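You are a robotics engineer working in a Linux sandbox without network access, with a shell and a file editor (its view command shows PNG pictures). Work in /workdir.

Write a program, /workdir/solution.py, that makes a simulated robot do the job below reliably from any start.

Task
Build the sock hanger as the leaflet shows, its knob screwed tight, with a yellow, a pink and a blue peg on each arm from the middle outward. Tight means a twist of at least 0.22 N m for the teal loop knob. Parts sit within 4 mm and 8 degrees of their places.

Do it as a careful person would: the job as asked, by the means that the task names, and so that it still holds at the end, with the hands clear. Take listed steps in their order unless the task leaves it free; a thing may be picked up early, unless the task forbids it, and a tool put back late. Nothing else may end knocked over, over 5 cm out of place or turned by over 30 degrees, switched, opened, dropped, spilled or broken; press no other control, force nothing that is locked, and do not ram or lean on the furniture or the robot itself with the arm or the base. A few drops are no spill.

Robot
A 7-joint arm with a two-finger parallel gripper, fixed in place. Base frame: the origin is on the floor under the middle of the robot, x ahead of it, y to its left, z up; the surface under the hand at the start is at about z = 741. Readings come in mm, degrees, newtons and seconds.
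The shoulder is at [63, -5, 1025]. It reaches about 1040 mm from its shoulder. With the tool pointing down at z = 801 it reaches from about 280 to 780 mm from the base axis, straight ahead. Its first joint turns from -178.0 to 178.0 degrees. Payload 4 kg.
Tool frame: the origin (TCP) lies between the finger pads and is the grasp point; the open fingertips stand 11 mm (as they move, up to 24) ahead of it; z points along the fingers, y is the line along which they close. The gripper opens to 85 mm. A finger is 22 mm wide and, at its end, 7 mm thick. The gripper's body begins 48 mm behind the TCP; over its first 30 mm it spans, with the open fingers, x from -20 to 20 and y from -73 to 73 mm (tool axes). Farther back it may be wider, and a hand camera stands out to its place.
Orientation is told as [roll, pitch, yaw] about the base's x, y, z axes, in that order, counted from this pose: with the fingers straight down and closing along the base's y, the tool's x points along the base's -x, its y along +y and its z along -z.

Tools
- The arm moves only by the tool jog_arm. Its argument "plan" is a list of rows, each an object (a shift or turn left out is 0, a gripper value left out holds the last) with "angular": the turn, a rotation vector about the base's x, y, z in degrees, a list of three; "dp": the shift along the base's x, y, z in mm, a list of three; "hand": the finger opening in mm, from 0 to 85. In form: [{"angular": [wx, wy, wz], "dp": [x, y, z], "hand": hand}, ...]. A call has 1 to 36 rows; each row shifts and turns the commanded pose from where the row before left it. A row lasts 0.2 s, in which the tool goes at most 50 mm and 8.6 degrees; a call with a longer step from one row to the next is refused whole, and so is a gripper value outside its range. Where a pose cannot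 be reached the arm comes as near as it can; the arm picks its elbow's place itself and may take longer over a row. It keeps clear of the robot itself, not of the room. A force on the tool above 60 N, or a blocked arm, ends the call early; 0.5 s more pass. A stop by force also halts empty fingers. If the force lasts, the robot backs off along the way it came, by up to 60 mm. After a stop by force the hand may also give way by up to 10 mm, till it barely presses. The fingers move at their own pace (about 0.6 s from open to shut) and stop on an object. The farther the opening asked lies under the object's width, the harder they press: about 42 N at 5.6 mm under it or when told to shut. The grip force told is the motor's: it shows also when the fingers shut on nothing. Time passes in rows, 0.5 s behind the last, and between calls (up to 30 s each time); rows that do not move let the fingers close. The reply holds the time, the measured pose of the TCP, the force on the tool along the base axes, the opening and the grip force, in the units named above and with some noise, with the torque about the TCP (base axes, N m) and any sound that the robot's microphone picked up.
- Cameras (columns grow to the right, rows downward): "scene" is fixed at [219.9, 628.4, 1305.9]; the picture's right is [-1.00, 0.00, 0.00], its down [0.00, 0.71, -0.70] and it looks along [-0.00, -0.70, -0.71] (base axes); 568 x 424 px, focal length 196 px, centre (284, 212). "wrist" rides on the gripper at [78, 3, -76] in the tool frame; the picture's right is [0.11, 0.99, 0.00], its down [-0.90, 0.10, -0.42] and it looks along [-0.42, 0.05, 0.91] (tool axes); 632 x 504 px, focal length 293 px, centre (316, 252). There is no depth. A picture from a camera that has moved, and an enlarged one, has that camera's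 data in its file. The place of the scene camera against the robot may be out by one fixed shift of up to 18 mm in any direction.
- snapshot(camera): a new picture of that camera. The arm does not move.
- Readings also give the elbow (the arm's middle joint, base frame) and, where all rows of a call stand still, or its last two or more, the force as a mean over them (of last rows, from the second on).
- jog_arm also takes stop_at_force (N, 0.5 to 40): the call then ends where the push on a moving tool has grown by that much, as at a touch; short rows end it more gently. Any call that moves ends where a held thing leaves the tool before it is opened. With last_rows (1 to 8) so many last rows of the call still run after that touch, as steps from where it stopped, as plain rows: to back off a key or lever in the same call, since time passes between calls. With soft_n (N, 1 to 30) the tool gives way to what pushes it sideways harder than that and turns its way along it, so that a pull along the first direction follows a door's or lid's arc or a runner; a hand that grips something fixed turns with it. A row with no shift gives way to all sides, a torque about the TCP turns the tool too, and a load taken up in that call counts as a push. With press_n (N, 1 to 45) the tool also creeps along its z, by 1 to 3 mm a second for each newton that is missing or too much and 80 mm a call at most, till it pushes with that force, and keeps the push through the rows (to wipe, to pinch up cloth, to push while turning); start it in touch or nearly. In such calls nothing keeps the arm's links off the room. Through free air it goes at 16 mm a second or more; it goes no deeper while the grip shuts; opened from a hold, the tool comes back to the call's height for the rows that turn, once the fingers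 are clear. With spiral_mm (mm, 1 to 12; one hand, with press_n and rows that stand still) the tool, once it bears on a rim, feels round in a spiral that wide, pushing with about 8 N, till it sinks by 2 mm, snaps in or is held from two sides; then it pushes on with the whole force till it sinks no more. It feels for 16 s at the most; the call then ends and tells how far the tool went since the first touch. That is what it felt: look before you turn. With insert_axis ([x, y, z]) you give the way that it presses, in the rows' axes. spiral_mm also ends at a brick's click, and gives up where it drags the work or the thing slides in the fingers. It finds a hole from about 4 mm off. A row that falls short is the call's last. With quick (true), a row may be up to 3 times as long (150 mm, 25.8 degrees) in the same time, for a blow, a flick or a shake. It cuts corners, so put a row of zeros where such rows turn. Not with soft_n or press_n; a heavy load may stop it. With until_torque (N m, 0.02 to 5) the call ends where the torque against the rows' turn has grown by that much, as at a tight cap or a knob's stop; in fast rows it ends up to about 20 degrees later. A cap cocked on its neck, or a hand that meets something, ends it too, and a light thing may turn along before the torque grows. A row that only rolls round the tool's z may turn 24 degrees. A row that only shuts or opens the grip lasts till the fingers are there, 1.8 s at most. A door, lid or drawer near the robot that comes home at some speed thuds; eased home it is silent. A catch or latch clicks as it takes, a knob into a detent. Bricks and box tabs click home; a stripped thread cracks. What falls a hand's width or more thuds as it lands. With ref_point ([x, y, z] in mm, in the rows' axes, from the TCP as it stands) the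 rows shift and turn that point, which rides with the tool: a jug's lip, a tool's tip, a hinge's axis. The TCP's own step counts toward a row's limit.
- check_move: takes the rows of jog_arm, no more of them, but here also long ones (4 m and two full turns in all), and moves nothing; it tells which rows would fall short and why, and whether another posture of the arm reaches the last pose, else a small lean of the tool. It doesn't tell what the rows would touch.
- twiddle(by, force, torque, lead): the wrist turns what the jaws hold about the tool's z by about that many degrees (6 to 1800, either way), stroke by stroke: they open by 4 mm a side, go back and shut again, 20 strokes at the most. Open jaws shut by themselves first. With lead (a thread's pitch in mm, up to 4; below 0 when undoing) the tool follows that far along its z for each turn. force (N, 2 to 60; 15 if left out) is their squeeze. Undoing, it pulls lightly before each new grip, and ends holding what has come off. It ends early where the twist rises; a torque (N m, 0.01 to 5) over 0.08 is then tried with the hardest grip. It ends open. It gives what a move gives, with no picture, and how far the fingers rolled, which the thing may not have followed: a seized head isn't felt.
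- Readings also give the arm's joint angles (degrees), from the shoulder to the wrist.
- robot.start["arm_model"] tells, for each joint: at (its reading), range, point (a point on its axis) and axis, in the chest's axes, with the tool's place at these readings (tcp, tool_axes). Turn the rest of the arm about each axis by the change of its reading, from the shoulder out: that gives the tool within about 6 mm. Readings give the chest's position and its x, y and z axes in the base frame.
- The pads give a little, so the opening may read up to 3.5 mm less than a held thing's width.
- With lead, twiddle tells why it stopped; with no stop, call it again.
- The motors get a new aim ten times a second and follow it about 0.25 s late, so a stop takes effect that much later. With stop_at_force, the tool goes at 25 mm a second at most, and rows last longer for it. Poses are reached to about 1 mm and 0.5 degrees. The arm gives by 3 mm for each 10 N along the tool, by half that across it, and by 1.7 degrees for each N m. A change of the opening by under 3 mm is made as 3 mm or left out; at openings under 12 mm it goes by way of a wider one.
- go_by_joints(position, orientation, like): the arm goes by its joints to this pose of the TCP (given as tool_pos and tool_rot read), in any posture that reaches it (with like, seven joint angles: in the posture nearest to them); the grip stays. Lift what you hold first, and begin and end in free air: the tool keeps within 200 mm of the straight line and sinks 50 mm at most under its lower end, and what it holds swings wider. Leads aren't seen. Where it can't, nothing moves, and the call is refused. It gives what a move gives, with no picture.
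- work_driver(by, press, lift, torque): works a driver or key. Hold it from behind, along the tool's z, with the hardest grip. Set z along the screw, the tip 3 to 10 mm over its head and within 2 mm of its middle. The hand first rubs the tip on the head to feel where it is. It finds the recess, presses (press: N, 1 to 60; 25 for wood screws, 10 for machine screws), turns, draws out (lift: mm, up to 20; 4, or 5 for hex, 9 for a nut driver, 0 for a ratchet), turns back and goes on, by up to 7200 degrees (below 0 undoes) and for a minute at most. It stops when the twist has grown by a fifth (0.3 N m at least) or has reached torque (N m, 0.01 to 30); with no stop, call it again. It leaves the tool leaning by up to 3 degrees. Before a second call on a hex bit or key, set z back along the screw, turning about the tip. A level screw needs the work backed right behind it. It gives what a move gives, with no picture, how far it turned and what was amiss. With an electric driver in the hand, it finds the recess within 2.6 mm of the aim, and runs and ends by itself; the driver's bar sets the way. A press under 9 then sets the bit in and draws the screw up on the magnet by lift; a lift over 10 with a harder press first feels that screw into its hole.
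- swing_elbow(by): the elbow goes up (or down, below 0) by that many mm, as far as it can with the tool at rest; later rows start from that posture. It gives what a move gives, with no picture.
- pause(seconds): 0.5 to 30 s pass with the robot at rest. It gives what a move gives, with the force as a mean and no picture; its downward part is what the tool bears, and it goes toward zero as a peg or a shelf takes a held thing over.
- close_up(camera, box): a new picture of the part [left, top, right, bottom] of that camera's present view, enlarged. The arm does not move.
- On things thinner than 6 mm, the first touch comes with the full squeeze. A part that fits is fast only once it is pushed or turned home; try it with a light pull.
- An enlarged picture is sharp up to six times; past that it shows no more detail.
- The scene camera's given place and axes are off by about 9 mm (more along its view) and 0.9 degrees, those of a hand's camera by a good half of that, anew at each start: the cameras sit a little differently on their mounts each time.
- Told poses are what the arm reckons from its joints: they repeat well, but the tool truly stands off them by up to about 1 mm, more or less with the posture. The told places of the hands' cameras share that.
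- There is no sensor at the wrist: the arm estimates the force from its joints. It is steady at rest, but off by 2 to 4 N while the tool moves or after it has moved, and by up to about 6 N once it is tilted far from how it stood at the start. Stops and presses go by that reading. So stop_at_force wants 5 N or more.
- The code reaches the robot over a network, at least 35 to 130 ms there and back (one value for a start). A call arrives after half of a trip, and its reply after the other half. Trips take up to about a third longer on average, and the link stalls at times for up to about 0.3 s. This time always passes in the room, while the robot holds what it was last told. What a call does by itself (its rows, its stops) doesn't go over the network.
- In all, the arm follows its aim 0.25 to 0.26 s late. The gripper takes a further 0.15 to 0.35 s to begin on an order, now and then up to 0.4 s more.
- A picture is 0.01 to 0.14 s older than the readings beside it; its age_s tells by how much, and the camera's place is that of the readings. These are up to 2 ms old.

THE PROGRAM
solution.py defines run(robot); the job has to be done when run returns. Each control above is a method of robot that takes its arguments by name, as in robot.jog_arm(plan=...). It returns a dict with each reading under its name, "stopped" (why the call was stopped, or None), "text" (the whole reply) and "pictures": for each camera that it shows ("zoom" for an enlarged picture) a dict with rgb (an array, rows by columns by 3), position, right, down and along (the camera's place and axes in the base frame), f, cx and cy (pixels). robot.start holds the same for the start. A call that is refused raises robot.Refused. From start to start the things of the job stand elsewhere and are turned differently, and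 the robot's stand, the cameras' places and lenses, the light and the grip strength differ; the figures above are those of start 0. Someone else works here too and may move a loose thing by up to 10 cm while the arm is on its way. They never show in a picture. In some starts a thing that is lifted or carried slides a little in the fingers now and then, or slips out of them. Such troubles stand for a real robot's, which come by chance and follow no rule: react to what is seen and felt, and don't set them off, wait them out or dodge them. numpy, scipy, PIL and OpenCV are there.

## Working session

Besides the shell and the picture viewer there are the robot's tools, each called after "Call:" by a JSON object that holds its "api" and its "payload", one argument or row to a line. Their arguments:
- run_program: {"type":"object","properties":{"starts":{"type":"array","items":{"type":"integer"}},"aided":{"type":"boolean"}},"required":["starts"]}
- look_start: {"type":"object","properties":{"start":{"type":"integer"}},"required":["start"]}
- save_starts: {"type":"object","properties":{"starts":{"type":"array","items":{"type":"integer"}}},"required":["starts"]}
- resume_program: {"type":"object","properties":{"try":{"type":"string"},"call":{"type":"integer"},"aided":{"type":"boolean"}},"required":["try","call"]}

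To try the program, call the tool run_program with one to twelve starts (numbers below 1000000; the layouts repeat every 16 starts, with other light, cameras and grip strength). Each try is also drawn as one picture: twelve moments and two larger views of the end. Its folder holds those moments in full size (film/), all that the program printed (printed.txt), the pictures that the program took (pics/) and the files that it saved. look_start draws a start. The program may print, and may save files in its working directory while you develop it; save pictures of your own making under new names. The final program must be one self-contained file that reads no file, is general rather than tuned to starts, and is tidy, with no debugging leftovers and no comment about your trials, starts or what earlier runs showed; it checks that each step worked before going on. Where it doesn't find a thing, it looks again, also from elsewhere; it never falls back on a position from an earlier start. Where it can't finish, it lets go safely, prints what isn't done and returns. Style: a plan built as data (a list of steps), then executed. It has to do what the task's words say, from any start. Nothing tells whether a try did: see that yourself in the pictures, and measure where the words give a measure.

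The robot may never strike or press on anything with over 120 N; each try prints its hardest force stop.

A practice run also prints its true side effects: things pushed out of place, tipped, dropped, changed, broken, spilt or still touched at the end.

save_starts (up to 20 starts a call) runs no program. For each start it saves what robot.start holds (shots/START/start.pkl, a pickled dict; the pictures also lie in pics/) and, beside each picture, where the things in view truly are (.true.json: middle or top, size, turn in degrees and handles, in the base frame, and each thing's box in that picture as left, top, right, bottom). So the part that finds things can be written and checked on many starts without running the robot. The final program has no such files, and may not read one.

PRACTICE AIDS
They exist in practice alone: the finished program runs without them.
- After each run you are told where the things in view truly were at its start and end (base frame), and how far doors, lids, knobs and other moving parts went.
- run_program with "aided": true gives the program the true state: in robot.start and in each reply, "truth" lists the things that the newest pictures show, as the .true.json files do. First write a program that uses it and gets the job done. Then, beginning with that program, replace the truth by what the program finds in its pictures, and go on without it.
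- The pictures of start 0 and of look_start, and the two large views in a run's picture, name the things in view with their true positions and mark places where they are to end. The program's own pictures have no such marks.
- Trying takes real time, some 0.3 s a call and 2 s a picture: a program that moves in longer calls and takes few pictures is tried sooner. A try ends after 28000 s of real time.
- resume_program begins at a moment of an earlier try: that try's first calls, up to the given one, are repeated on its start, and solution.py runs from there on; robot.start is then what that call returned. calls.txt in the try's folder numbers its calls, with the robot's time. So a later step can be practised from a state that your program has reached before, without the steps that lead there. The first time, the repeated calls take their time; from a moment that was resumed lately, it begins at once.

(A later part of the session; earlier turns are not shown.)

```bash
cd /workdir && cat src/15_kinds.py && cat dev/t47.py
```

```text
# ---------------------------------------------------------------- the kit

PEGS = ("yellow peg", "pink peg", "blue peg")
BOTH_WAYS = (0, -12, 12, -24, 24, -35, 35, -45, 45)
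STEEP = (35, 45, 53)
ALL_ROUND = tuple(range(0, 360, 15))


@dataclass(eq=False)
class Grip:
    """The tool's frame in a part's frame."""
    frame: np.ndarray
    width: float
    cost: float


def grips(floor, width, tilts, cost=0.0, cants=(0,)):
    """Grips from above that close along the y of the frame floor and reach down to its origin.

    A tilt is a lean about the closing line, a cant a lean across it.
    """
    found = []
    for tilt, cant, flip in itertools.product(tilts, cants, (0, 180)):
        corner = 11 * np.sin(np.radians(tilt))
        frame = (floor @ turn(x=cant) @ shift(corner, 0, abs(corner)) @ turn(y=-tilt) @ turn(z=flip) @ DOWN
                 @ shift(z=-fingertip(width)))
        found.append(Grip(frame, width, cost + (tilt / 45) ** 2 + abs(cant) / 10))
    return found


def end_on(grip):
    """Whether, with the tool at this frame of a peg, the camera looks along the shank."""
    return angle(carry(grip, ROUGH_CAMERA), UP) < 25


@dataclass
class Lie:
    """How a part is turned as it is let go and once it has settled; an arm may bridge the tray's walls."""
    released: np.ndarray
    settled: np.ndarray
    cost: float = 0.0
    bridging: bool = False


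@dataclass
class Kind:
    """A sort of thing.

    Each rest is a way it may be found lying, with the height of its middle over the table;
    twins are poses that look much the same, and spins the turns about its z that change nothing.
    Grips are firm enough for mounting it, holds only for laying it down anew in one of its lies.
    Pushes are ways for the shut fingers to bear on its top.
    """
    shape: Shape
    rests: list
    yaw_step: int
    twins: list = field(default_factory=list)
    spins: tuple = (0,)
    grips: list = field(default_factory=list)
    holds: list = field(default_factory=list)
    lies: list = field(default_factory=list)
    pushes: list = field(default_factory=list)


def pushes_on(height):
    return [push for spin in (0, 90) for push in grips(turn(z=spin) @ shift(z=height), 0, BOTH_WAYS)]


def arm_kind(scale):
    width, height = scale * BAR_WIDTH, scale * BAR_HEIGHT
    firm, holds = grips(shift(14, 0, 1.5), width, (0, -12, 12, -24, 24)), []
    faces = [(shift(z=-3), width, 0)] + [(shift(z=height / 2) @ turn(x=side) @ shift(z=-6), height, 1) for side in (-90, 90)]
    underside = (shift(z=height - 1.5) @ turn(x=180), width, 0)
    for x, (floor, across, cost) in itertools.product((32, 45, 60, 80, 105), faces):
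        firm += grips(shift(x) @ floor, across, BOTH_WAYS, cost + x / 60)
    edges = [(floor @ shift(z=9), across, 2) for floor, across, _ in faces[1:]]
    for x, (floor, across, cost) in itertools.product((35, 65, 105), [faces[0], underside, *edges]):
        holds += grips(shift(x) @ floor, across, (0, -20, 20, -40, 40), cost + x / 60, (0, -15, 15, -24, 24, -33, 33))
    for grip in firm:
        camera_faces_away_from_hub = grip.frame[0, 0] > 0
        grip.cost += 3 * camera_faces_away_from_hub
    floors = [shift(z=-3) @ turn(x=180)] + [shift(z=z) @ turn(x=side) @ shift(z=-9) for z in (-10, -17) for side in (-90, 90)]
    for floor in floors:
        holds += grips(floor @ turn(z=90), scale * TENON_LENGTH, (*BOTH_WAYS, -53, 53), 1)
    slope = turn(y=np.degrees(np.arctan(TENON_DEPTH / BAR_END)))
    lies = ([Lie(turn(x=roll), turn(), abs(roll) / 15, True) for roll in (0, -25, 25, -40, 40, -55, 55)]
            + [Lie(lie, lie, cost) for lie, cost in ((slope, 0.5), (turn(x=-90), 5), (turn(x=90), 5), (turn(x=180), 12))])
    bar = shift(scale * BAR_MIDDLE, 0, height / 2)
    return Kind(arm_shape(scale), [(turn(), 30), (turn(y=12), 10), (turn(x=90), 18), (turn(x=-90), 18), (turn(x=180), 22)],
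                5, [bar @ turn(*axis) @ inverse(bar) for axis in 180 * np.eye(3)], (0,), firm, holds, lies, pushes_on(height))


def cover_kind(scale):
    firm = [grip for spin in ALL_ROUND for z, cost in ((-2, 0), (1.5, 1.5))
            for grip in grips(turn(z=spin) @ shift(z=z), 2 * scale * COVER_RADIUS, (0, 12, 24, 30, 40, *STEEP), cost)]
    return Kind(cover_shape(scale), [(turn(), 21), (turn(), 8)], 180, [], ALL_ROUND, firm, [], [Lie(turn(), turn())])


def knob_kind(scale):
    width, length = 2 * scale * KNOB_RADIUS, scale * (LOOP_HEIGHT + LOOP_RADIUS + LOOP_WIRE)
    lying, firm, holds = turn(y=90), [], []
    for spin in ALL_ROUND:
        firm += grips(turn(z=spin) @ shift(z=4), width, (0, 12, 24))
        for z, cost in ((2, 0), (6, 0.5)):
            firm += grips(turn(z=spin) @ shift(-5, 0, z), width, STEEP, cost)
        for past, z, cost in ((10, 10, 0), (4, 10, 1.5), (4, 16, 2)):
            holds += grips(turn(z=spin) @ shift(past, 0, z) @ inverse(lying), width, BOTH_WAYS, cost)
        holds += grips(turn(z=spin) @ shift(9, 0, length / 2) @ inverse(lying) @ turn(z=90), length, (0,), 2)
    return Kind(knob_shape(scale), [(turn(), 28)] + [(lying @ turn(z=a), 22) for a in (0, 60, 120)], 15,
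                [turn(z=a) for a in (36, 72, 108, 144)], ALL_ROUND, firm, holds, [Lie(turn(), turn()), Lie(lying, lying, 2)])


def peg_kind(scale, colour):
    thickness, width, lying = scale * HEAD_THICKNESS, scale * HEAD_WIDTH, turn(y=90)
    firm = grips(turn(z=90) @ shift(z=2.5), thickness, BOTH_WAYS) + grips(shift(z=2.5), width, BOTH_WAYS, 1)
    for spin in (0, 180):
        firm += grips(turn(z=spin + 90) @ shift(-8, 0, 0), thickness, STEEP, 2)
        firm += grips(turn(z=spin) @ shift(-12, 0, -7.5), width, (35, 45), 2)
        for side, across, down in ((0, width, 4), (90, thickness, 6)):
            firm += grips(turn(z=spin + side) @ shift(down, 0, HEAD_HEIGHT / 2) @ inverse(lying), across, (*BOTH_WAYS, -53, 53), 4)
    for grip in firm:
        grip.cost += end_on(grip.frame) * (7 if grip.width == width else 1.5)
    holds = []
    for floor in (turn(z=spin) @ shift(4) @ inverse(lying) for spin in (0, 180)):
        holds += grips(shift(z=-scale * WAIST_DEPTH) @ floor, scale * JAW_WIDTH, BOTH_WAYS, 5)
        holds += grips(shift(z=scale * (HEAD_HEIGHT - SHANK_LENGTH) / 2) @ floor @ turn(z=90),
                       scale * (HEAD_HEIGHT + SHANK_LENGTH), (*BOTH_WAYS, -6, 6), 6)
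    lies = [Lie(lie, lie, 3) for way in (-1, 1) for lie in (turn(y=90 * way), turn(x=82 * way))]
    return Kind(peg_shape(scale, colour), [(lying, 10)], 10, [turn(z=90)], (0, 180), firm, holds, lies, pushes_on(scale * HEAD_HEIGHT))


def kinds_of(scale):
    return {"tray": Kind(tray_shape(scale), [(turn(), MAT_HEIGHT)], 4, [turn(z=180)]),
            "rack": Kind(rack_shape(scale), [(turn(), MAT_HEIGHT)], 4),
            "arm": arm_kind(scale), "cover": cover_kind(scale), "knob": knob_kind(scale),
            **{name: peg_kind(scale, name.split()[0]) for name in PEGS}}
from dry3 import *
from t41 import fr
patch(); sol.note=lambda *a:0; ims=[]
def cases():
    b=load(5,'/workdir/runs/020_start5',174); p=[t for t in b.scene.loose if t.kind=='arm']; print(len(p)); p=p[-1]; p.frame=fr('587.8 602.8 770.4 -169.6 3.8 152.9'); yield b,p,goals_at([s for s in SOCKETS if s.name not in b.scene.hanger],b.scene)
    b=load(11,'/workdir/runs/020_start11',232); p=[t for t in b.scene.loose if t.kind=='knob'][0]; p.frame=fr('620.3 637.6 767.4 90.4 53.5 18.3'); yield b,p,goals_at([KNOB_STARTED],b.scene)
if __name__=='__main__':
  for b,p,goals in cases():
    p.frame=b.scene.rested(p); P=b.planner; k=b.scene.kinds[p.kind]; T=P.takings(p,k.grips+k.holds); stops=P.resting_places(p)
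    print(len(T),'takings',len(stops),'stops',[(t.kind,round(t.clearance(p),1)) for t in b.scene.things(p) if t.clearance(p)<20])
    for c,g in T:
        if P.play(p,g): pu=P.puttings(p,g,stops); print(desc(p.frame@g.frame),round(g.width),round(c,1),P.play(p,g),len(pu),sum(P.drop(m)<99 for _,m in pu))
    ims.append(top(b)[100:700,:700])
  cv2.imwrite('/tmp/m2.png',np.hstack(ims))
```

```bash
cd /workdir && cat src/00_head.py src/65_planner.py src/70_handler.py
```

```text
"""Builds the standing sock hanger: four arms, the cover, the knob, then twelve pegs.

Every thing is a union of convex solids. Its pose comes from fitting that model's edges to
pictures of the wrist camera, which is first calibrated on the hub. The same models serve to
choose grips that are in reach and clear of the surroundings. Lengths are mm, angles degrees.
"""
import contextlib
import copy
import functools
import itertools
from dataclasses import dataclass, field

import cv2
import numpy as np
from scipy.optimize import least_squares
from scipy.spatial import ConvexHull
from scipy.spatial.distance import cdist
from scipy.spatial.transform import Rotation

UP = np.array([0.0, 0.0, 1.0])
DOWN = np.diag([-1.0, 1.0, -1.0, 1.0])
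ROUGH_TABLE = 741.0
ROUGH_CAMERA = (78.0, 0.0, -76.0)


class Trouble(Exception):
    """A step did not work out."""


# ---------------------------------------------------------------- poses

def pose(rotation=np.eye(3), place=(0, 0, 0)):
    frame = np.eye(4)
    frame[:3, :3] = rotation
    frame[:3, 3] = place
    return frame


def shift(x=0.0, y=0.0, z=0.0):
    return pose(place=(x, y, z))


def turn(x=0.0, y=0.0, z=0.0):
    return pose(cv2.Rodrigues(np.radians([x, y, z], dtype=float))[0])


def inverse(frame):
    return np.linalg.inv(frame)


def carry(frame, points):
    return np.asarray(points, float) @ frame[:3, :3].T + frame[:3, 3]


def unit(vectors):
    return vectors / (np.linalg.norm(vectors, axis=-1, keepdims=True) + 1e-12)


def turn_between(start, end):
    """The rotation vector, in base axes, that takes one frame's axes to the other's."""
    return Rotation.from_matrix(end[:3, :3] @ start[:3, :3].T).as_rotvec(degrees=True)


def gap(start, end):
    """Distance and angle between two frames."""
    return np.linalg.norm(end[:3, 3] - start[:3, 3]), np.linalg.norm(turn_between(start, end))


def angle(a, b):
    return np.degrees(np.arccos(np.clip(unit(a) @ unit(b), -1, 1)))


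def swing(a, b):
    """The shortest rotation that takes direction a to direction b."""
    return turn(*(unit(np.cross(a, b)) * angle(a, b)))


def bearing(vector):
    return np.degrees(np.arctan2(vector[1], vector[0]))


def wrap(degrees):
    return (degrees + 180) % 360 - 180
# ---------------------------------------------------------------- choosing grips

BACK = 55.0


@dataclass(eq=False)
class Goal:
    """The frame in which a part is to be let go, and the one in which it will come to rest."""
    frame: np.ndarray
    settled: np.ndarray = None
    cost: float = 0.0


@dataclass(eq=False)
class Move:
    part: Thing
    grip: Grip
    goal: Goal = None
    cost: float = 0.0


class Planner:
    """Chooses grips that are in reach and clear of the surroundings at both ends of a move."""

    def __init__(self, reach, scene):
        self.reach, self.scene = reach, scene

    def lift_of(self, part):
        return self.scene.scale * SHANK_LENGTH + 8 if hangs(part) else 44

    def free_way(self, tool, opening, *but):
        return (all(self.scene.clearance(hand_at(tool @ shift(z=-back), opening), *but) > 0.7 for back in (0, 25, BACK))
                and self.scene.clearance(self.reach.forearm(tool)) > 5)

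    def play(self, part, grip):
        """The widest gap beside each finger with which the hand gets to that grip, or 0."""
        scene, tool = self.scene, part.frame @ grip.frame
        lifts = [shift(z=share * self.lift_of(part)) for share in (0, 0.5, 1)]
        if (any(scene.clearance(hand_at(lift @ tool, grip.width), part) < 0.7 for lift in lifts)
                or any(scene.clearance(part.at(lift @ part.frame), part, *scene.fixtures.values()) < -1.5 for lift in lifts[1:])
                or part.clearance(hand_at(tool, grip.width + 14)) < 1):
            return 0
        return next((play for play in (10, 7, 5, 3.5, 2.5) if self.free_way(tool, grip.width + 3 * play, part)), 0)

    def drop(self, move):
        """How far over its goal the part must be let go for the fingers to stay clear."""
        def free(drop):
            return self.free_way(shift(z=drop) @ move.goal.frame @ move.grip.frame, move.grip.width + 12, move.part)

        return next(filter(free, (1, 2.5, 5, 8, 11))) if free(11) else np.inf

    def effort(self, tools):
        """The strain on the arm at each of a stack of frames; infinite where the wrist would meet the table."""
        strain = np.maximum(self.reach.strain(tools), self.reach.strain(shift(z=60) @ tools))
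        body = np.vstack([solid.points for solid in hand_shape(0).extras])
        lowest = tools[:, 2, 3] + (tools[:, 2, :3] @ body.T).min(1)
        return np.where((tools[:, 2, 2] < 0.1) & (lowest > self.scene.table), strain, np.inf)

    def takings(self, part, grips):
        """Costs and grips with which the hand reaches the part from above."""
        tools = part.frame @ np.array([grip.frame for grip in grips])
        return [(grip.cost + effort, grip) for grip, tool, effort in zip(grips, tools, self.effort(tools))
                if tool[2, 2] < -0.4 and effort < np.inf]

    def can_take(self, part):
        kind = self.scene.kinds[part.kind]
        return any(self.play(part, grip) for _, grip in self.takings(part, kind.grips + kind.holds))

    def puttings(self, part, grip, goals, cost=0.0):
        """Costs and moves that bring the part, so gripped, to goals within reach."""
        costs = cost + self.effort(np.reshape([goal.frame for goal in goals], (-1, 4, 4)) @ grip.frame)
        moves = (Move(part, grip, goal, goal.cost + cost) for goal, cost in zip(goals, costs) if cost < np.inf)
        return [(move.cost, move) for move in moves]

    def choose(self, parts, goals, holds=(), onward=lambda goal: 0):
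        """The easiest move of one of the parts to one of the goals, counting what comes after it, or None."""
        @functools.cache
        def squeeze(part, grip):
            play = self.play(part, grip)
            return (10 - play) / 6 if play else np.inf

        options = [option for part in parts for cost, grip in self.takings(part, [*self.scene.kinds[part.kind].grips, *holds])
                   for option in self.puttings(part, grip, goals, cost)]
        return cheapest(options, lambda move: squeeze(move.part, move.grip), lambda move: onward(move.goal),
                        lambda move: self.drop(move) / 10)

    def redirect(self, move, goals):
        """The move with the same grip to the easiest of the goals, or None."""
        return cheapest(self.puttings(move.part, move.grip, goals), lambda other: self.drop(other) / 10)

    def flat_spots(self):
        """Points on the tray's floor, and the handiest ones on the table between the fixtures."""
        scene, spots = self.scene, []
        feet = np.vstack([carry(thing.frame, thing.shape.wire) for thing in (*scene.fixtures.values(), scene.hanger["foot"])])
        feet = feet[feet[:, 2] < scene.table + 15, :2]
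        edges = ConvexHull(feet).equations
        grid = np.array(list(itertools.product(*map(np.arange, feet.min(0), feet.max(0), (20, 20)))))
        taken = np.vstack([carry(thing.frame, thing.shape.wire)[::3, :2] for thing in scene.things()])
        room = np.minimum(cdist(grid, taken).min(1), 30 - (grid @ edges[:, :2].T + edges[:, 2]).max(1))
        stretch = np.abs(np.linalg.norm(grid - self.reach.shoulder[:2], axis=1) - 550)
        for number in np.argsort(stretch / 4 - room):
            if room[number] > 55 and all(np.linalg.norm(grid[number] - spot[:2]) > 70 for spot in spots):
                spots.append(np.r_[grid[number], scene.table])
        bays = ((WALL_NEAR + WALL_FAR) / 2, (WALL_FAR + MAT_LENGTH / 2) / 2)
        return spots[:5] + list(carry(scene.fixtures["tray"].frame, [(x, y, 0) for x in bays for y in (-60, 0, 60)]))

    def resting_places(self, part):
        """Goals on the tray and on the table where the part has room to lie."""
        def laid(lie, bridging):
            shape = Shape("teal", part.shape.solids[:1]) if bridging else part.shape
            return shift(*-carry(lie, shape.middle)[:2], 0.5 - carry(lie, shape.points)[:, 2].min()) @ lie

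        def fits(frame):
            return tray.clearance(part.at(frame)) > 0.3 and scene.clearance(part.at(shift(z=8) @ frame), part, tray) > 8

        scene, kind, tray, goals = self.scene, self.scene.kinds[part.kind], self.scene.fixtures["tray"], []
        flats = [shift(*spot) @ turn(z=bearing(tray.frame[:3, 0]) + yaw) for spot in self.flat_spots() for yaw in range(0, 360, 30)]
        bridges = [tray.frame @ shift(*scene.scale * np.array([(WALL_NEAR + WALL_FAR) / 2, y, WALL_HEIGHT]))
                   @ turn(z=way + skew) @ shift(-7) for y in (-60, -20, 20, 60) for way in (0, 180) for skew in (0, -20, 20)]
        for lie in kind.lies:
            spin = min((turn(z=spin) for spin in kind.spins), key=lambda spin: round(angle((lie.released @ spin)[2, :3], part.frame[2, :3]) / 9))
            released, settled = (laid(way @ spin, lie.bridging) for way in (lie.released, lie.settled))
            goals += [Goal(base @ released, base @ settled, lie.cost) for base in (bridges if lie.bridging else flats)
                      if fits(base @ released) and (not lie.bridging or fits(base @ settled))]
        return goals

    def stops(self, part):
        """All goals at which the part can be left: its resting places, and for a peg the rack's vacant hooks."""
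        scene, rack = self.scene, self.scene.fixtures["rack"]
        return self.resting_places(part) + [Goal(hook @ turn(z=spin), hook) for hook in scene.hooks(rack) for spin in (0, 180)
                                            if part.kind in PEGS and scene.clearance(part.at(hook), part, rack) > 3]

    def without(self, *parts):
        """A planner for the scene as it will be once these loose parts are gone."""
        scene = copy.copy(self.scene)
        scene.loose, scene.hanger = [part for part in scene.loose if part not in parts], dict(scene.hanger)
        return Planner(self.reach, scene)

    def stopover(self, part, goals, later=None):
        """The first move of the shortest chain that brings the part to one of the goals, or None.

        The moves after the first are made in the scene of the planner later.
        """
        @functools.cache
        def onward(stop, stops_left):
            if stops_left:
                better = [other for other in stops if other.cost < max(stop.cost, 4)]
                move = later.choose([part.at(stop.settled)], better, holds, lambda other: onward(other, stops_left - 1))
            else:
                move = later.choose([part.at(stop.settled)], goals)
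            return np.inf if move is None else 0 if stops_left else move.cost / 2

        later, holds = (later or self).without(part), self.scene.kinds[part.kind].holds
        stops = self.stops(part)
        moves = (self.choose([part], stops, holds, functools.partial(onward, stops_left=count)) for count in range(3))
        return next(filter(None, moves), None)
# ---------------------------------------------------------------- taking and putting

FIRM = 15.0


class Handler:
    """Picks parts up and puts them down."""

    def __init__(self, scout):
        self.scout, self.pilot, self.arm, self.scene = scout, scout.pilot, scout.arm, scout.scene
        self.planner = Planner(self.arm.reach, self.scene)
        self.move = None

    def reach_for(self, part, grip, slack):
        """Brings the open fingers round a part, after a last look at it."""
        arm, scene = self.arm, self.scene
        near = arm.reach.drawn_in(part.frame @ grip.frame @ shift(z=-BACK))
        self.pilot.rise()
        arm.grip(grip.width + 2 * self.planner.play(part, grip))
        self.pilot.hover(near)
        if self.scout.check_hanger(glance=True):
            raise Trouble("the stand has been moved")
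        self.pilot.travel(near)
        views = [arm.look(part.points, 20)]
        seen = scene.locate(part, views, slack, circle(5, 0, 6))
        note("  seen", inverse(part.frame) @ seen.frame, seen.quality)  #D
        if seen.quality < 0.5 or scene.righted(seen, views, part) is not seen:
            if part in scene.loose:
                scene.loose.remove(part)
            raise Trouble(f"the {part.kind} does not lie as expected")
        part.frame = seen.frame
        tool = part.frame @ grip.frame
        arm.slide(tool @ shift(z=-32))
        if not all(arm.creep(tool @ shift(z=-left)) for left in (18, 4, 0)) and gap(arm.frame, tool)[0] > 3:
            self.back_off()
            raise Trouble(f"the fingers met something on their way to the {part.kind}")

    def take(self, move):
        arm, part, grip, self.move = self.arm, move.part, move.grip, move
        note("take", part.kind, part.frame, "grip", grip.frame, grip.width, grip.cost, self.planner.play(part, grip))  #D
        self.reach_for(part, grip, HANGING if hangs(part) else (5, 5, 0.7, 2.5, 2.5, 5))
        arm.grip(0)
        note("  shut", arm.opening, inverse(part.frame @ grip.frame) @ arm.frame, arm.force)  #D
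        self.scene.loose.remove(part)
        if abs(arm.opening - grip.width) > 4:
            self.let_go(max(arm.opening, grip.width))
            raise Trouble(f"the fingers did not get the {part.kind}")
        arm.held = part.at(inverse(arm.frame) @ part.frame)
        arm.held.frame[1, 3] = inverse(grip.frame)[1, 3]
        arm.slide(shift(z=self.planner.lift_of(part)) @ arm.frame, 10)

    def view_held(self, points=np.zeros((0, 3))):
        """Measures how the part sits in the fingers, in a picture that also shows the points."""
        def slipped(tilt=0, sag=0, spin=0):
            guess = held.at(shift(z=-sag) @ pads @ turn(y=tilt) @ inverse(pads) @ held.frame @ turn(z=spin))
            return fit(guess, [view], (3, 0.7, 0.7, 1.5, 0.1 if blind else 6, 0.5), 3, self.scene.things(), view.tool)

        arm = self.arm
        view = arm.look(np.vstack([arm.load(arm.frame)[0].points, points]))
        held = view.blockers.pop()
        blind = held.kind in PEGS and end_on(inverse(arm.held.frame))
        pads = view.tool @ shift(z=fingertip(arm.opening) - 7)
        searches = [(0.85, 0.05, [0], [0], range(0, 180, 15) if held.kind == "knob" else [0]),
                    (0.85, 0.1, [0], [2, 4, 6, 9], [0]),
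                    (0.75, 0.2, [0] if blind else [-7, 7, -15, 15], [0, 3, 7], [0]),
                    (0.45, 0.2, range(-90, 91, 10), [0], [0])]
        seen = slipped()
        for enough, lead, *ways in searches:
            if seen.quality < enough:
                other = best(itertools.starmap(slipped, itertools.product(*ways)))
                seen = other if other.quality > seen.quality + lead else seen
        note("  held", inverse(held.frame) @ seen.frame, seen.quality, arm.opening, "blind" * bool(blind))  #D
        arm.held = held.at(inverse(view.tool) @ (seen if seen.quality > 0.4 else held).frame, seen.quality)
        view.blockers += arm.load(view.tool)
        return view

    def line_up(self, host, seat):
        """Measures the held part and its host in one picture; false if that shows the host to be gone."""
        scene, view = self.scene, self.view_held(carry(host.frame @ seat, circle(40, 0)))
        if self.arm.held.quality <= 0.4:
            raise Trouble(f"the {self.arm.held.kind} sits askew in the fingers")
        if host.kind == "rack":
            return True
        seen = scene.fit_hanger(host.frame, [view]) if host is scene.stand else scene.refit(host, [view], (3, 3, 0.4, 0.2, 0.2, 2))
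        note("  host", inverse(host.frame) @ seen.frame, seen.quality)  #D
        if seen.quality > 0.6 and host is scene.stand:
            scene.move_hanger(seen.frame)
        elif seen.quality > 0.6:
            host.frame = seen.frame
        return seen.quality > 0.35 or view.shows(carry(host.frame @ seat, circle(20, 0))).mean() < 0.15

    def aim(self, goals):
        """The easiest way on to one of the goals, with the part as it now sits in the fingers."""
        grip = Grip(inverse(self.arm.held.frame), self.move.grip.width, 0)
        move = self.planner.redirect(Move(self.move.part, grip), goals) or self.planner.redirect(self.move, goals)
        if not move:
            raise Trouble(f"the {self.arm.held.kind} cannot be set down with this grip")
        return move

    def enter(self, rim, radius):
        """Lowers the part by 6 mm from where it meets the rim, feeling round if it is held up."""
        arm = self.arm
        if not arm.creep(shift(z=1) @ rim):
            return False
        for step, sunk in ((4.5, 3.5), (2.5, 6)):
            arm.slide(shift(z=-step) @ arm.frame, 2)
            for share in (0.6, 1):
                if (arm.frame - rim)[2, 3] + sunk > 1.6:
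                    note("  stir", sunk, (arm.frame - rim)[:3, 3], arm.force)  #D
                    arm.stir(share * radius)
            note("  entered", sunk, (arm.frame - rim)[:3, 3], arm.force)  #D
            if (arm.frame - rim)[2, 3] + sunk > 2.5:
                return False
        return True

    def insert(self, host, seats, depth):
        """Lowers the held part by depth into the handiest of the host's seats and lets go; gives that seat."""
        def tool(height):
            return shift(z=height) @ host.frame @ seat @ inverse(arm.held.frame)

        def sunk():
            free = arm.force
            arm.creep(shift(z=(tool(drop) - arm.frame)[2, 3]) @ arm.frame, FIRM if snug else 7)
            if not snug:
                self.view_held()
            elif not arm.press(tool(-5)[2, 3], free):
                return False
            off = inverse(host.frame @ seat) @ arm.frame @ arm.held.frame
            note("  down", drop, off, arm.force - free)  #D
            return np.hypot(*off[:2, 3]) < 4 and angle(off[:3, 2], UP) < 10 and off[2, 3] < max(drop + 3.5, depth - 12)

        arm, snug = self.arm, self.arm.held.kind in PEGS
        for radius, wary in ((2, True), (3, True), (4, False), (4, False)):
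            moved = True
            while moved:
                move = self.aim([Goal(host.frame @ seat) for seat in seats])
                seat, drop = inverse(host.frame) @ move.goal.frame, self.planner.drop(move)
                self.pilot.hover(tool(depth + 16))
                moved = self.scout.check_hanger(glance=host.kind == "rack")
            self.pilot.travel(tool(depth + 16))
            if (all((self.line_up(host, seat) or not wary) and arm.creep(tool(depth + height)) for height in (7, 3))
                    and self.enter(tool(depth), radius) and sunk()):
                self.let_go(move.grip.width)
                return seat
            arm.slide(shift(z=(tool(depth + 16) - arm.frame)[2, 3]) @ arm.frame, 10)
        raise Trouble(f"the {arm.held.kind} does not go in")

    def push_home(self, part, home):
        """Presses a part that stands proud down with the shut fingers."""
        def blocked(push):
            return 0 if all(self.planner.free_way(frame @ push.frame, 0, part) for frame in (part.frame, home)) else np.inf

        arm = self.arm
        push = cheapest(self.planner.takings(part.at(home), self.scene.kinds[part.kind].pushes), blocked)
        if not push:
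            raise Trouble(f"the hand has no room over the {part.kind}")
        proud = (part.frame - home)[2, 3]
        tool = shift(z=proud) @ home @ push.frame
        note("push home", part.kind, proud)  #D
        self.pilot.rise()
        arm.grip(0)
        self.pilot.hover(shift(z=20) @ tool)
        if not self.scout.check_hanger():
            self.pilot.travel(shift(z=20) @ tool)
            free = arm.force
            arm.creep(shift(z=min(3 - proud, 0)) @ tool, FIRM)
            arm.press(tool[2, 3] - proud - 2.5, free)
            arm.slide(shift(z=20) @ tool, 15)
            part.frame = home

    def set_down(self, goals):
        """Leaves the held part at the handiest of the resting places."""
        arm, scene, move = self.arm, self.scene, self.aim(goals)
        part, rack = move.part.at(move.goal.settled), scene.fixtures["rack"]
        note("set down", move.goal.frame)  #D
        if hangs(part):
            self.insert(rack, [inverse(rack.frame) @ move.goal.frame], scene.scale * SHANK_LENGTH)
        else:
            self.pilot.travel(shift(z=25) @ move.goal.frame @ move.grip.frame)
            self.view_held()
            arm.creep(shift(z=part.at(move.goal.frame).bottom - arm.load(arm.frame)[0].bottom + self.planner.drop(move)) @ arm.frame)
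            self.let_go(move.grip.width)
        scene.loose.append(part)

    def unload(self):
        """Lays down what the fingers still hold."""
        if self.arm.held:
            self.set_down(self.planner.stops(self.move.part))

    def back_off(self):
        self.arm.slide(self.arm.reach.drawn_in(self.arm.frame @ shift(z=-BACK)), 15)

    def let_go(self, width):
        self.arm.held = None
        self.arm.grip(width + 10)
        self.back_off()
```

```bash
cd /workdir && cat src/80_builder.py; cat dev/dry3.py dev/show.sh dev/dry2.py
```

```text
# ---------------------------------------------------------------- the plan

TIGHT = 0.22
THREAD_PITCH = 1.25


@dataclass(frozen=True)
class Place:
    """Where a part belongs on its host, and how deep it goes in."""
    name: str
    kind: str
    host: str
    depth: float
    x: float = 0.0
    z: float = 0.0
    yaw: float = 0.0

    def seat(self, scale):
        return turn(z=self.yaw) @ shift(scale * self.x, 0, scale * self.z)

    def home(self, scene):
        return scene.hanger[self.host].frame @ self.seat(scene.scale)

    def model(self, scene):
        return Thing(self.kind, scene.kinds[self.kind].shape, self.home(scene))


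def goals_at(places, scene):
    return [Goal(place.home(scene) @ turn(z=spin)) for place in places for spin in scene.kinds[place.kind].spins]


@dataclass(frozen=True)
class Step:
    """A method of the builder, with the places that it concerns."""
    title: str
    action: str
    places: tuple = ()


SOCKETS = tuple(Place(f"arm {side + 1}", "arm", "stand", TENON_DEPTH, SOCKET_OFFSET, yaw=90 * side) for side in range(4))
COVER = Place("cover", "cover", "stand", STUD_HEIGHT - BAR_HEIGHT, z=BAR_HEIGHT)
KNOB_STARTED = Place("knob", "knob", "stand", KNOB_LEAD_IN, z=STUD_HEIGHT - KNOB_LEAD_IN)
KNOB = Place("knob", "knob", "stand", 0, z=BAR_HEIGHT + COVER_HEIGHT)
SLOTS = [tuple(Place(f"{peg} on {socket.name}", peg, socket.name, SHANK_LENGTH, SLOT_FIRST + rank * SLOT_PITCH, BAR_HEIGHT)
               for socket in SOCKETS) for rank, peg in enumerate(PEGS)]
WHOLE = (*SOCKETS, COVER, KNOB, *itertools.chain(*SLOTS))

PLAN = [
    Step("find the kit", "survey"),
    Step("clear the ground under the hanger", "clear_ground", (*SOCKETS, COVER, KNOB_STARTED, *itertools.chain(*SLOTS))),
    Step("set the four arms into the hub", "mount", SOCKETS),
    Step("lay the cover on the arms", "mount", (COVER,)),
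    Step("set the knob on the stud", "mount", (KNOB_STARTED,)),
    Step("screw the knob tight", "tighten", (*SOCKETS, COVER, KNOB)),
    Step("hang a yellow peg in each inner slot", "mount", SLOTS[0]),
    Step("hang a pink peg in each middle slot", "mount", SLOTS[1]),
    Step("hang a blue peg in each outer slot", "mount", SLOTS[2]),
    Step("check the whole hanger", "review", WHOLE),
]


def surely_tight(twists):
    """Whether the latest measures of the twist lie above the mark by more than their noise explains."""
    return any(np.mean(twists[-count:]) - 0.19 / np.sqrt(count) > TIGHT for count in range(2, len(twists) + 1))


class Builder:
    """Carries out the steps of the plan."""

    def __init__(self, robot):
        self.arm, self.scene = Arm(robot), Scene()
        self.pilot = Pilot(self.arm, self.scene)
        self.scout = Scout(self.pilot)
        self.handler = Handler(self.scout)
        self.planner = self.handler.planner
        self.clamped = False

    def perform(self, step):
        """Does a step; after a mishap it takes stock and tries again, as long as it gets on."""
        mishaps = []
        while True:
            try:
                if mishaps and step.places:
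                    self.recover(step.places)
                return getattr(self, step.action)(*step.places)
            except Trouble as trouble:
                mishaps.append(len(self.scene.hanger))
                if mishaps.count(mishaps[-1]) > 5:
                    raise
                print(f"Trying again to {step.title}, as {trouble}.")

    def recover(self, places):
        self.handler.unload()
        near = self.arm.frame[:3, 3]
        self.step_back()
        empty = [place for place in places if place.name not in self.scene.hanger and self.scout.missing(place.kind)]
        views = self.view_hanger() if empty else []
        for place in empty:
            part = self.sighting(place, views)
            if part and self.scout.missing(place.kind):
                self.scene.hanger[place.name] = part
                self.inspect(place, views)
        self.scout.restock(near)

    def survey(self):
        self.scout.survey()
        note("scale", self.scene.scale * 100, "table", self.scene.table, "fix", self.arm.fix)  #D

    def foresee(self, filled):
        """A planner for the scene as it will be once these places are filled."""
        later = self.planner.without(*(part for part in self.scene.loose if any(part.kind == place.kind for place in filled)))
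        for place in filled:
            later.scene.hanger[place.name] = place.model(later.scene)
        return later

    def clear_ground(self, *places):
        """Moves those parts aside that the growing hanger would keep the hand from."""
        for part in list(self.scene.loose):
            own = [place for place in places if place.kind == part.kind]
            later = self.foresee(places[:places.index(own[0])])
            if part in self.scene.loose and not later.can_take(part) and self.planner.can_take(part):
                self.shift_for_grip([part], goals_at(own, later.scene), later)

    def mount(self, *places):
        """Fills those places that are empty."""
        def awkward(part):
            return part.frame[2, 2] < 0.7 or np.linalg.norm((part.middle - scene.stand.middle)[:2]) < 200

        scene, name = self.scene, places[0].kind
        for _ in range(len(places) + 6):
            empty = [place for place in places if place.name not in scene.hanger]
            if not empty:
                return
            save_state(self.scout, name)  #D
            parts, goals = [part for part in scene.loose if part.kind == name], goals_at(empty, scene)
            move = self.planner.choose(filter(awkward, parts), goals) or self.planner.choose(parts, goals)
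            if not move:
                self.shift_for_grip(parts, goals)
                continue
            place = min(empty, key=lambda place: gap(place.home(scene), move.goal.frame)[0])
            host, seats = scene.hanger[place.host], [place.seat(scene.scale) @ turn(z=spin) for spin in scene.kinds[name].spins]
            self.handler.take(move)
            seat = self.handler.insert(host, seats, scene.scale * place.depth)
            scene.hanger[place.name] = move.part.at(host.frame @ seat)
            self.inspect(place, [self.arm.look(scene.hanger[place.name].points, 15)])
        raise Trouble(f"no grip suits the {name}")

    def shift_for_grip(self, parts, goals, later=None):
        """Lays one of the parts down anew, so that it can be gripped as the goals require."""
        move = next(filter(None, (self.planner.stopover(part, goals, later) for part in parts)), None)
        if not move:
            raise Trouble("the part is out of the hand's reach" if parts else "a part is missing")
        self.handler.take(move)
        self.handler.set_down([move.goal])
        self.scout.restock(move.goal.frame[:3, 3])

    def sighting(self, place, views):
        """The part that the views show in its place or part way in, or None."""
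        scene = self.scene
        part = scene.hanger.get(place.name, place.model(scene))
        seen = scene.locate(part, views, (2, 2, 2, 3, 3, 5), [rise * UP for rise in np.arange(5, place.depth - 8, 6)])
        note("  sighting", place.name, inverse(place.home(self.scene)) @ seen.frame, seen.quality)  #D
        return seen if seen.quality > 0.5 else None

    def seated(self, place, part):
        """Whether the part sits in its place; arms and cover lie a little askew till they are clamped."""
        home, spins = place.home(self.scene), self.scene.kinds[place.kind].spins
        skews = [gap(home @ turn(z=spin), part.frame)[1] for spin in spins]
        skew = angle(home[:3, 2], part.frame[:3, 2]) if len(spins) > 2 else min(skews)
        leeway = 2.7 if place.kind in PEGS else 4 if self.clamped else 6
        return np.linalg.norm(part.middle - part.at(home).middle) < leeway and skew < 8

    def inspect(self, place, views):
        """Makes sure that a part sits in its place, with a closer look and a push if need be."""
        scene, part = self.scene, self.scene.hanger[place.name]
        seen = self.sighting(place, views)
        for closer in range(3):
            if seen and self.seated(place, seen) and (closer or seen.quality > 0.65):
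                break
            if closer:
                if not seen or seen.frame[2, 2] < 0.95 or not scene.kinds[place.kind].pushes:
                    break
                part.frame = seen.frame
                self.handler.push_home(part, place.home(scene))
            self.step_back()
            seen = self.sighting(place, self.scout.two_views(part.middle, part.radius + 10))
        part.frame = (seen or part).frame
        if not seen or not self.seated(place, seen):
            del scene.hanger[place.name]
            scene.loose += [part] if seen else []
            raise Trouble(f"the {place.name} is not in its place")
        if self.clamped:
            self.square_up()

    def square_up(self):
        """Notes that the clamped parts lie level in their places; only their turn about the vertical has play."""
        for place in WHOLE:
            if place.name in self.scene.hanger:
                part = self.scene.hanger[place.name]
                part.frame = shift(*place.home(self.scene)[:3, 3]) @ turn(z=bearing(part.frame[:3, 0]))

    def step_back(self):
        self.pilot.rise()
        self.arm.grip(85)
        self.scout.check_hanger()

    def view_hanger(self):
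        views = self.scout.two_views(self.scene.stand.frame[:3, 3], 180)
        seen = self.scene.fit_hanger(self.scene.stand.frame, views)
        if seen.quality > 0.6:
            self.scene.move_hanger(seen.frame)
        return views

    def tighten(self, *clamped):
        """Runs the knob down its thread, then turns it on by small steps till the twist is enough."""
        arm, scene, knob = self.arm, self.scene, self.scene.hanger["knob"]
        save_state(self.scout, "tighten")  #D
        knob.frame = shift(*scene.stand.frame[:2, 3], knob.frame[2, 3]) @ turn(z=bearing(knob.frame[:3, 0]))
        upright = [grip for grip in scene.kinds["knob"].grips if grip.frame[2, 2] < -0.999]
        grip = cheapest([(abs(arm.reach.joints(knob.frame @ grip.frame)[6] - 60), grip) for grip in upright],
                        lambda grip: 0 if self.planner.play(knob, grip) else np.inf)
        if not grip:
            raise Trouble("the hand has no room over the knob")
        self.handler.reach_for(knob, grip, (1, 1, 1, 0.01, 0.01, 10))
        twists = []
        if any(arm.do("twiddle", by=720, force=20, torque=0.1, lead=THREAD_PITCH)["stopped"] for _ in range(6)):
            start = pose((knob.frame @ grip.frame)[:3, :3], arm.frame[:3, 3])
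            while len(twists) < 30 and not surely_tight(twists):
                arm.follow(arm.reach.line(arm.frame, start, arm.spin_to(start)))
                twists.append(arm.wring(grip.width + 10))
        note("twists", np.array(twists), arm.force)  #D
        self.handler.let_go(grip.width)
        self.pilot.rise()
        arm.grip(85)
        if twists:
            self.square_up()
        self.scout.check_hanger()
        views = self.view_hanger()
        knob.frame = best(fit(knob.at(knob.frame @ turn(z=yaw)), views, (1, 1, 3, 1, 1, 15), 3, scene.things(knob))
                          for yaw in range(0, 180, 20)).frame
        if not surely_tight(twists):
            raise Trouble("the knob does not get tight")
        self.clamped = True
        for place in clamped:
            self.inspect(place, views)

    def review(self, *places):
        """Looks the hanger over, after hanging up any peg that has come off."""
        for place in places:
            self.mount(place)
        self.step_back()
        views = self.view_hanger()
        for place in places:
            self.inspect(place, views)

    def stand_clear(self):
        self.handler.unload()
        self.pilot.rise()
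        self.arm.grip(85)
        self.arm.slide(self.arm.reach.drawn_in(shift(z=60) @ self.arm.frame))


def run(robot):
    builder, steps = Builder(robot), list(PLAN)
    try:
        while steps:
            builder.perform(steps[0])
            steps.pop(0)
        print("The hanger is built.")
    except Trouble as trouble:
        print(f"Stopped, as {trouble}. Not done: {'; '.join(step.title for step in steps)}.")
    try:
        builder.stand_clear()
    except Trouble as trouble:
        print(f"The hand is not clear, as {trouble}.")
from dry2 import *
def toss(b,rng,part,lie,far=100,around=None):
    sc=b.scene
    for _ in range(300):
        xy=(part.middle if around is None else around)[:2]+rng.uniform(30,far)*unit(rng.normal(size=2))
        R=turn(z=rng.uniform(0,360))@lie; t=part.at(shift(*xy,0)@R@shift(*-part.shape.middle)); t.frame=shift(z=sc.table-t.bottom)@t.frame
        for z in (0.2,10.5*sc.scale,37*sc.scale):
            u=t.at(shift(z=z)@t.frame)
            if sc.clearance(u,part)>0 and (z<20 or part.kind=='arm'): part.frame=u.frame; return
if __name__=='__main__':
    patch(); mode=sys.argv[1]
    for seed in range(int(sys.argv[2]),int(sys.argv[3])):
        for l in map(int,sys.argv[4:] or range(16)):
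            b,rng=shuffled(l,seed); sc=b.scene; kind={'a':'arm','u':'arm','k':'knob','c':'cover','p':'yellow peg'}[mode]
            ps=[t for t in sc.loose if t.kind==kind]; part=ps[rng.integers(len(ps))]
            lie={'a':[turn(y=9),turn(x=90),turn(x=-90)],'u':[turn(x=180)],'k':[turn(y=90)@turn(z=rng.uniform(0,180))],'c':[turn()],'p':[turn(y=90)]}[mode]
            steps=PLAN[1:3] if kind=='arm' else PLAN[1:5]
            if mode=='p':
                later=b.foresee((*SOCKETS,COVER,KNOB)); sc.loose,sc.hanger=later.scene.loose,later.scene.hanger; steps=PLAN[6:7]
            toss(b,rng,part,lie[rng.integers(len(lie))],150 if mode=='p' else 100); p0=desc(part.frame).round()
            if play(b,steps,tag='%s %d/%d %s'%(mode,l,seed,p0))!='ok': top(b,out='/tmp/f_%s%d_%d.png'%(mode,l,seed))
cat /tmp/a.txt /tmp/b.txt | sed -E 's/ [a-z]\([01]\.[0-9],p10,s0\.[0-9]\)//g; s/!Trying again to[^,]*, as/!/g; s/ +/ /g' | cut -c1-${1:-230}
from dry import *
import warnings; warnings.simplefilter('ignore')
def top(b,extra=(),out='/tmp/m.png'):
    im=np.full((900,900,3),230,np.uint8); C={'any':(0,0,0),'teal':(150,150,0),'white':(90,90,90),'dark':(0,70,140),'yellow':(0,200,230),'pink':(180,100,240),'blue':(220,80,0),'black':(0,0,0)}
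    f=lambda p:np.int32(np.c_[800-p[:,1],1000-p[:,0]]*.9)
    for t in b.scene.things()+list(extra):
        for s in t.shape.bulk: cv2.polylines(im,[cv2.convexHull(f(carry(t.frame,s.points)))],True,C[t.shape.colour],1,cv2.LINE_AA)
    cv2.circle(im,tuple(map(int,f(b.arm.reach.shoulder[None])[0])),8,(0,0,0),-1)
    if out: cv2.imwrite(out,im)
    return im
def shuffled(l,seed):
    rng=np.random.default_rng(seed*16+l); b=load(l); sc=b.scene
    sc.loose=[t for t in sc.loose if t.kind not in PEGS]+[Thing(k,sc.kinds[k].shape,h) for k,h in zip(map(str,rng.permutation(4*PEGS)),sc.hooks(sc.fixtures['rack']))]
    if seed: sc.move_hanger(sc.stand.frame@turn(z=rng.uniform(-45,45)))
    return b,rng
if __name__=='__main__':
    patch()
    for seed in range(int(sys.argv[1]),int(sys.argv[2])):
        for l in map(int,sys.argv[3:]):
            b,rng=shuffled(l,seed)
            if play(b,tag='%d/%d'%(l,seed))!='ok': top(b,out='/tmp/f_%d_%d.png'%(l,seed))
```

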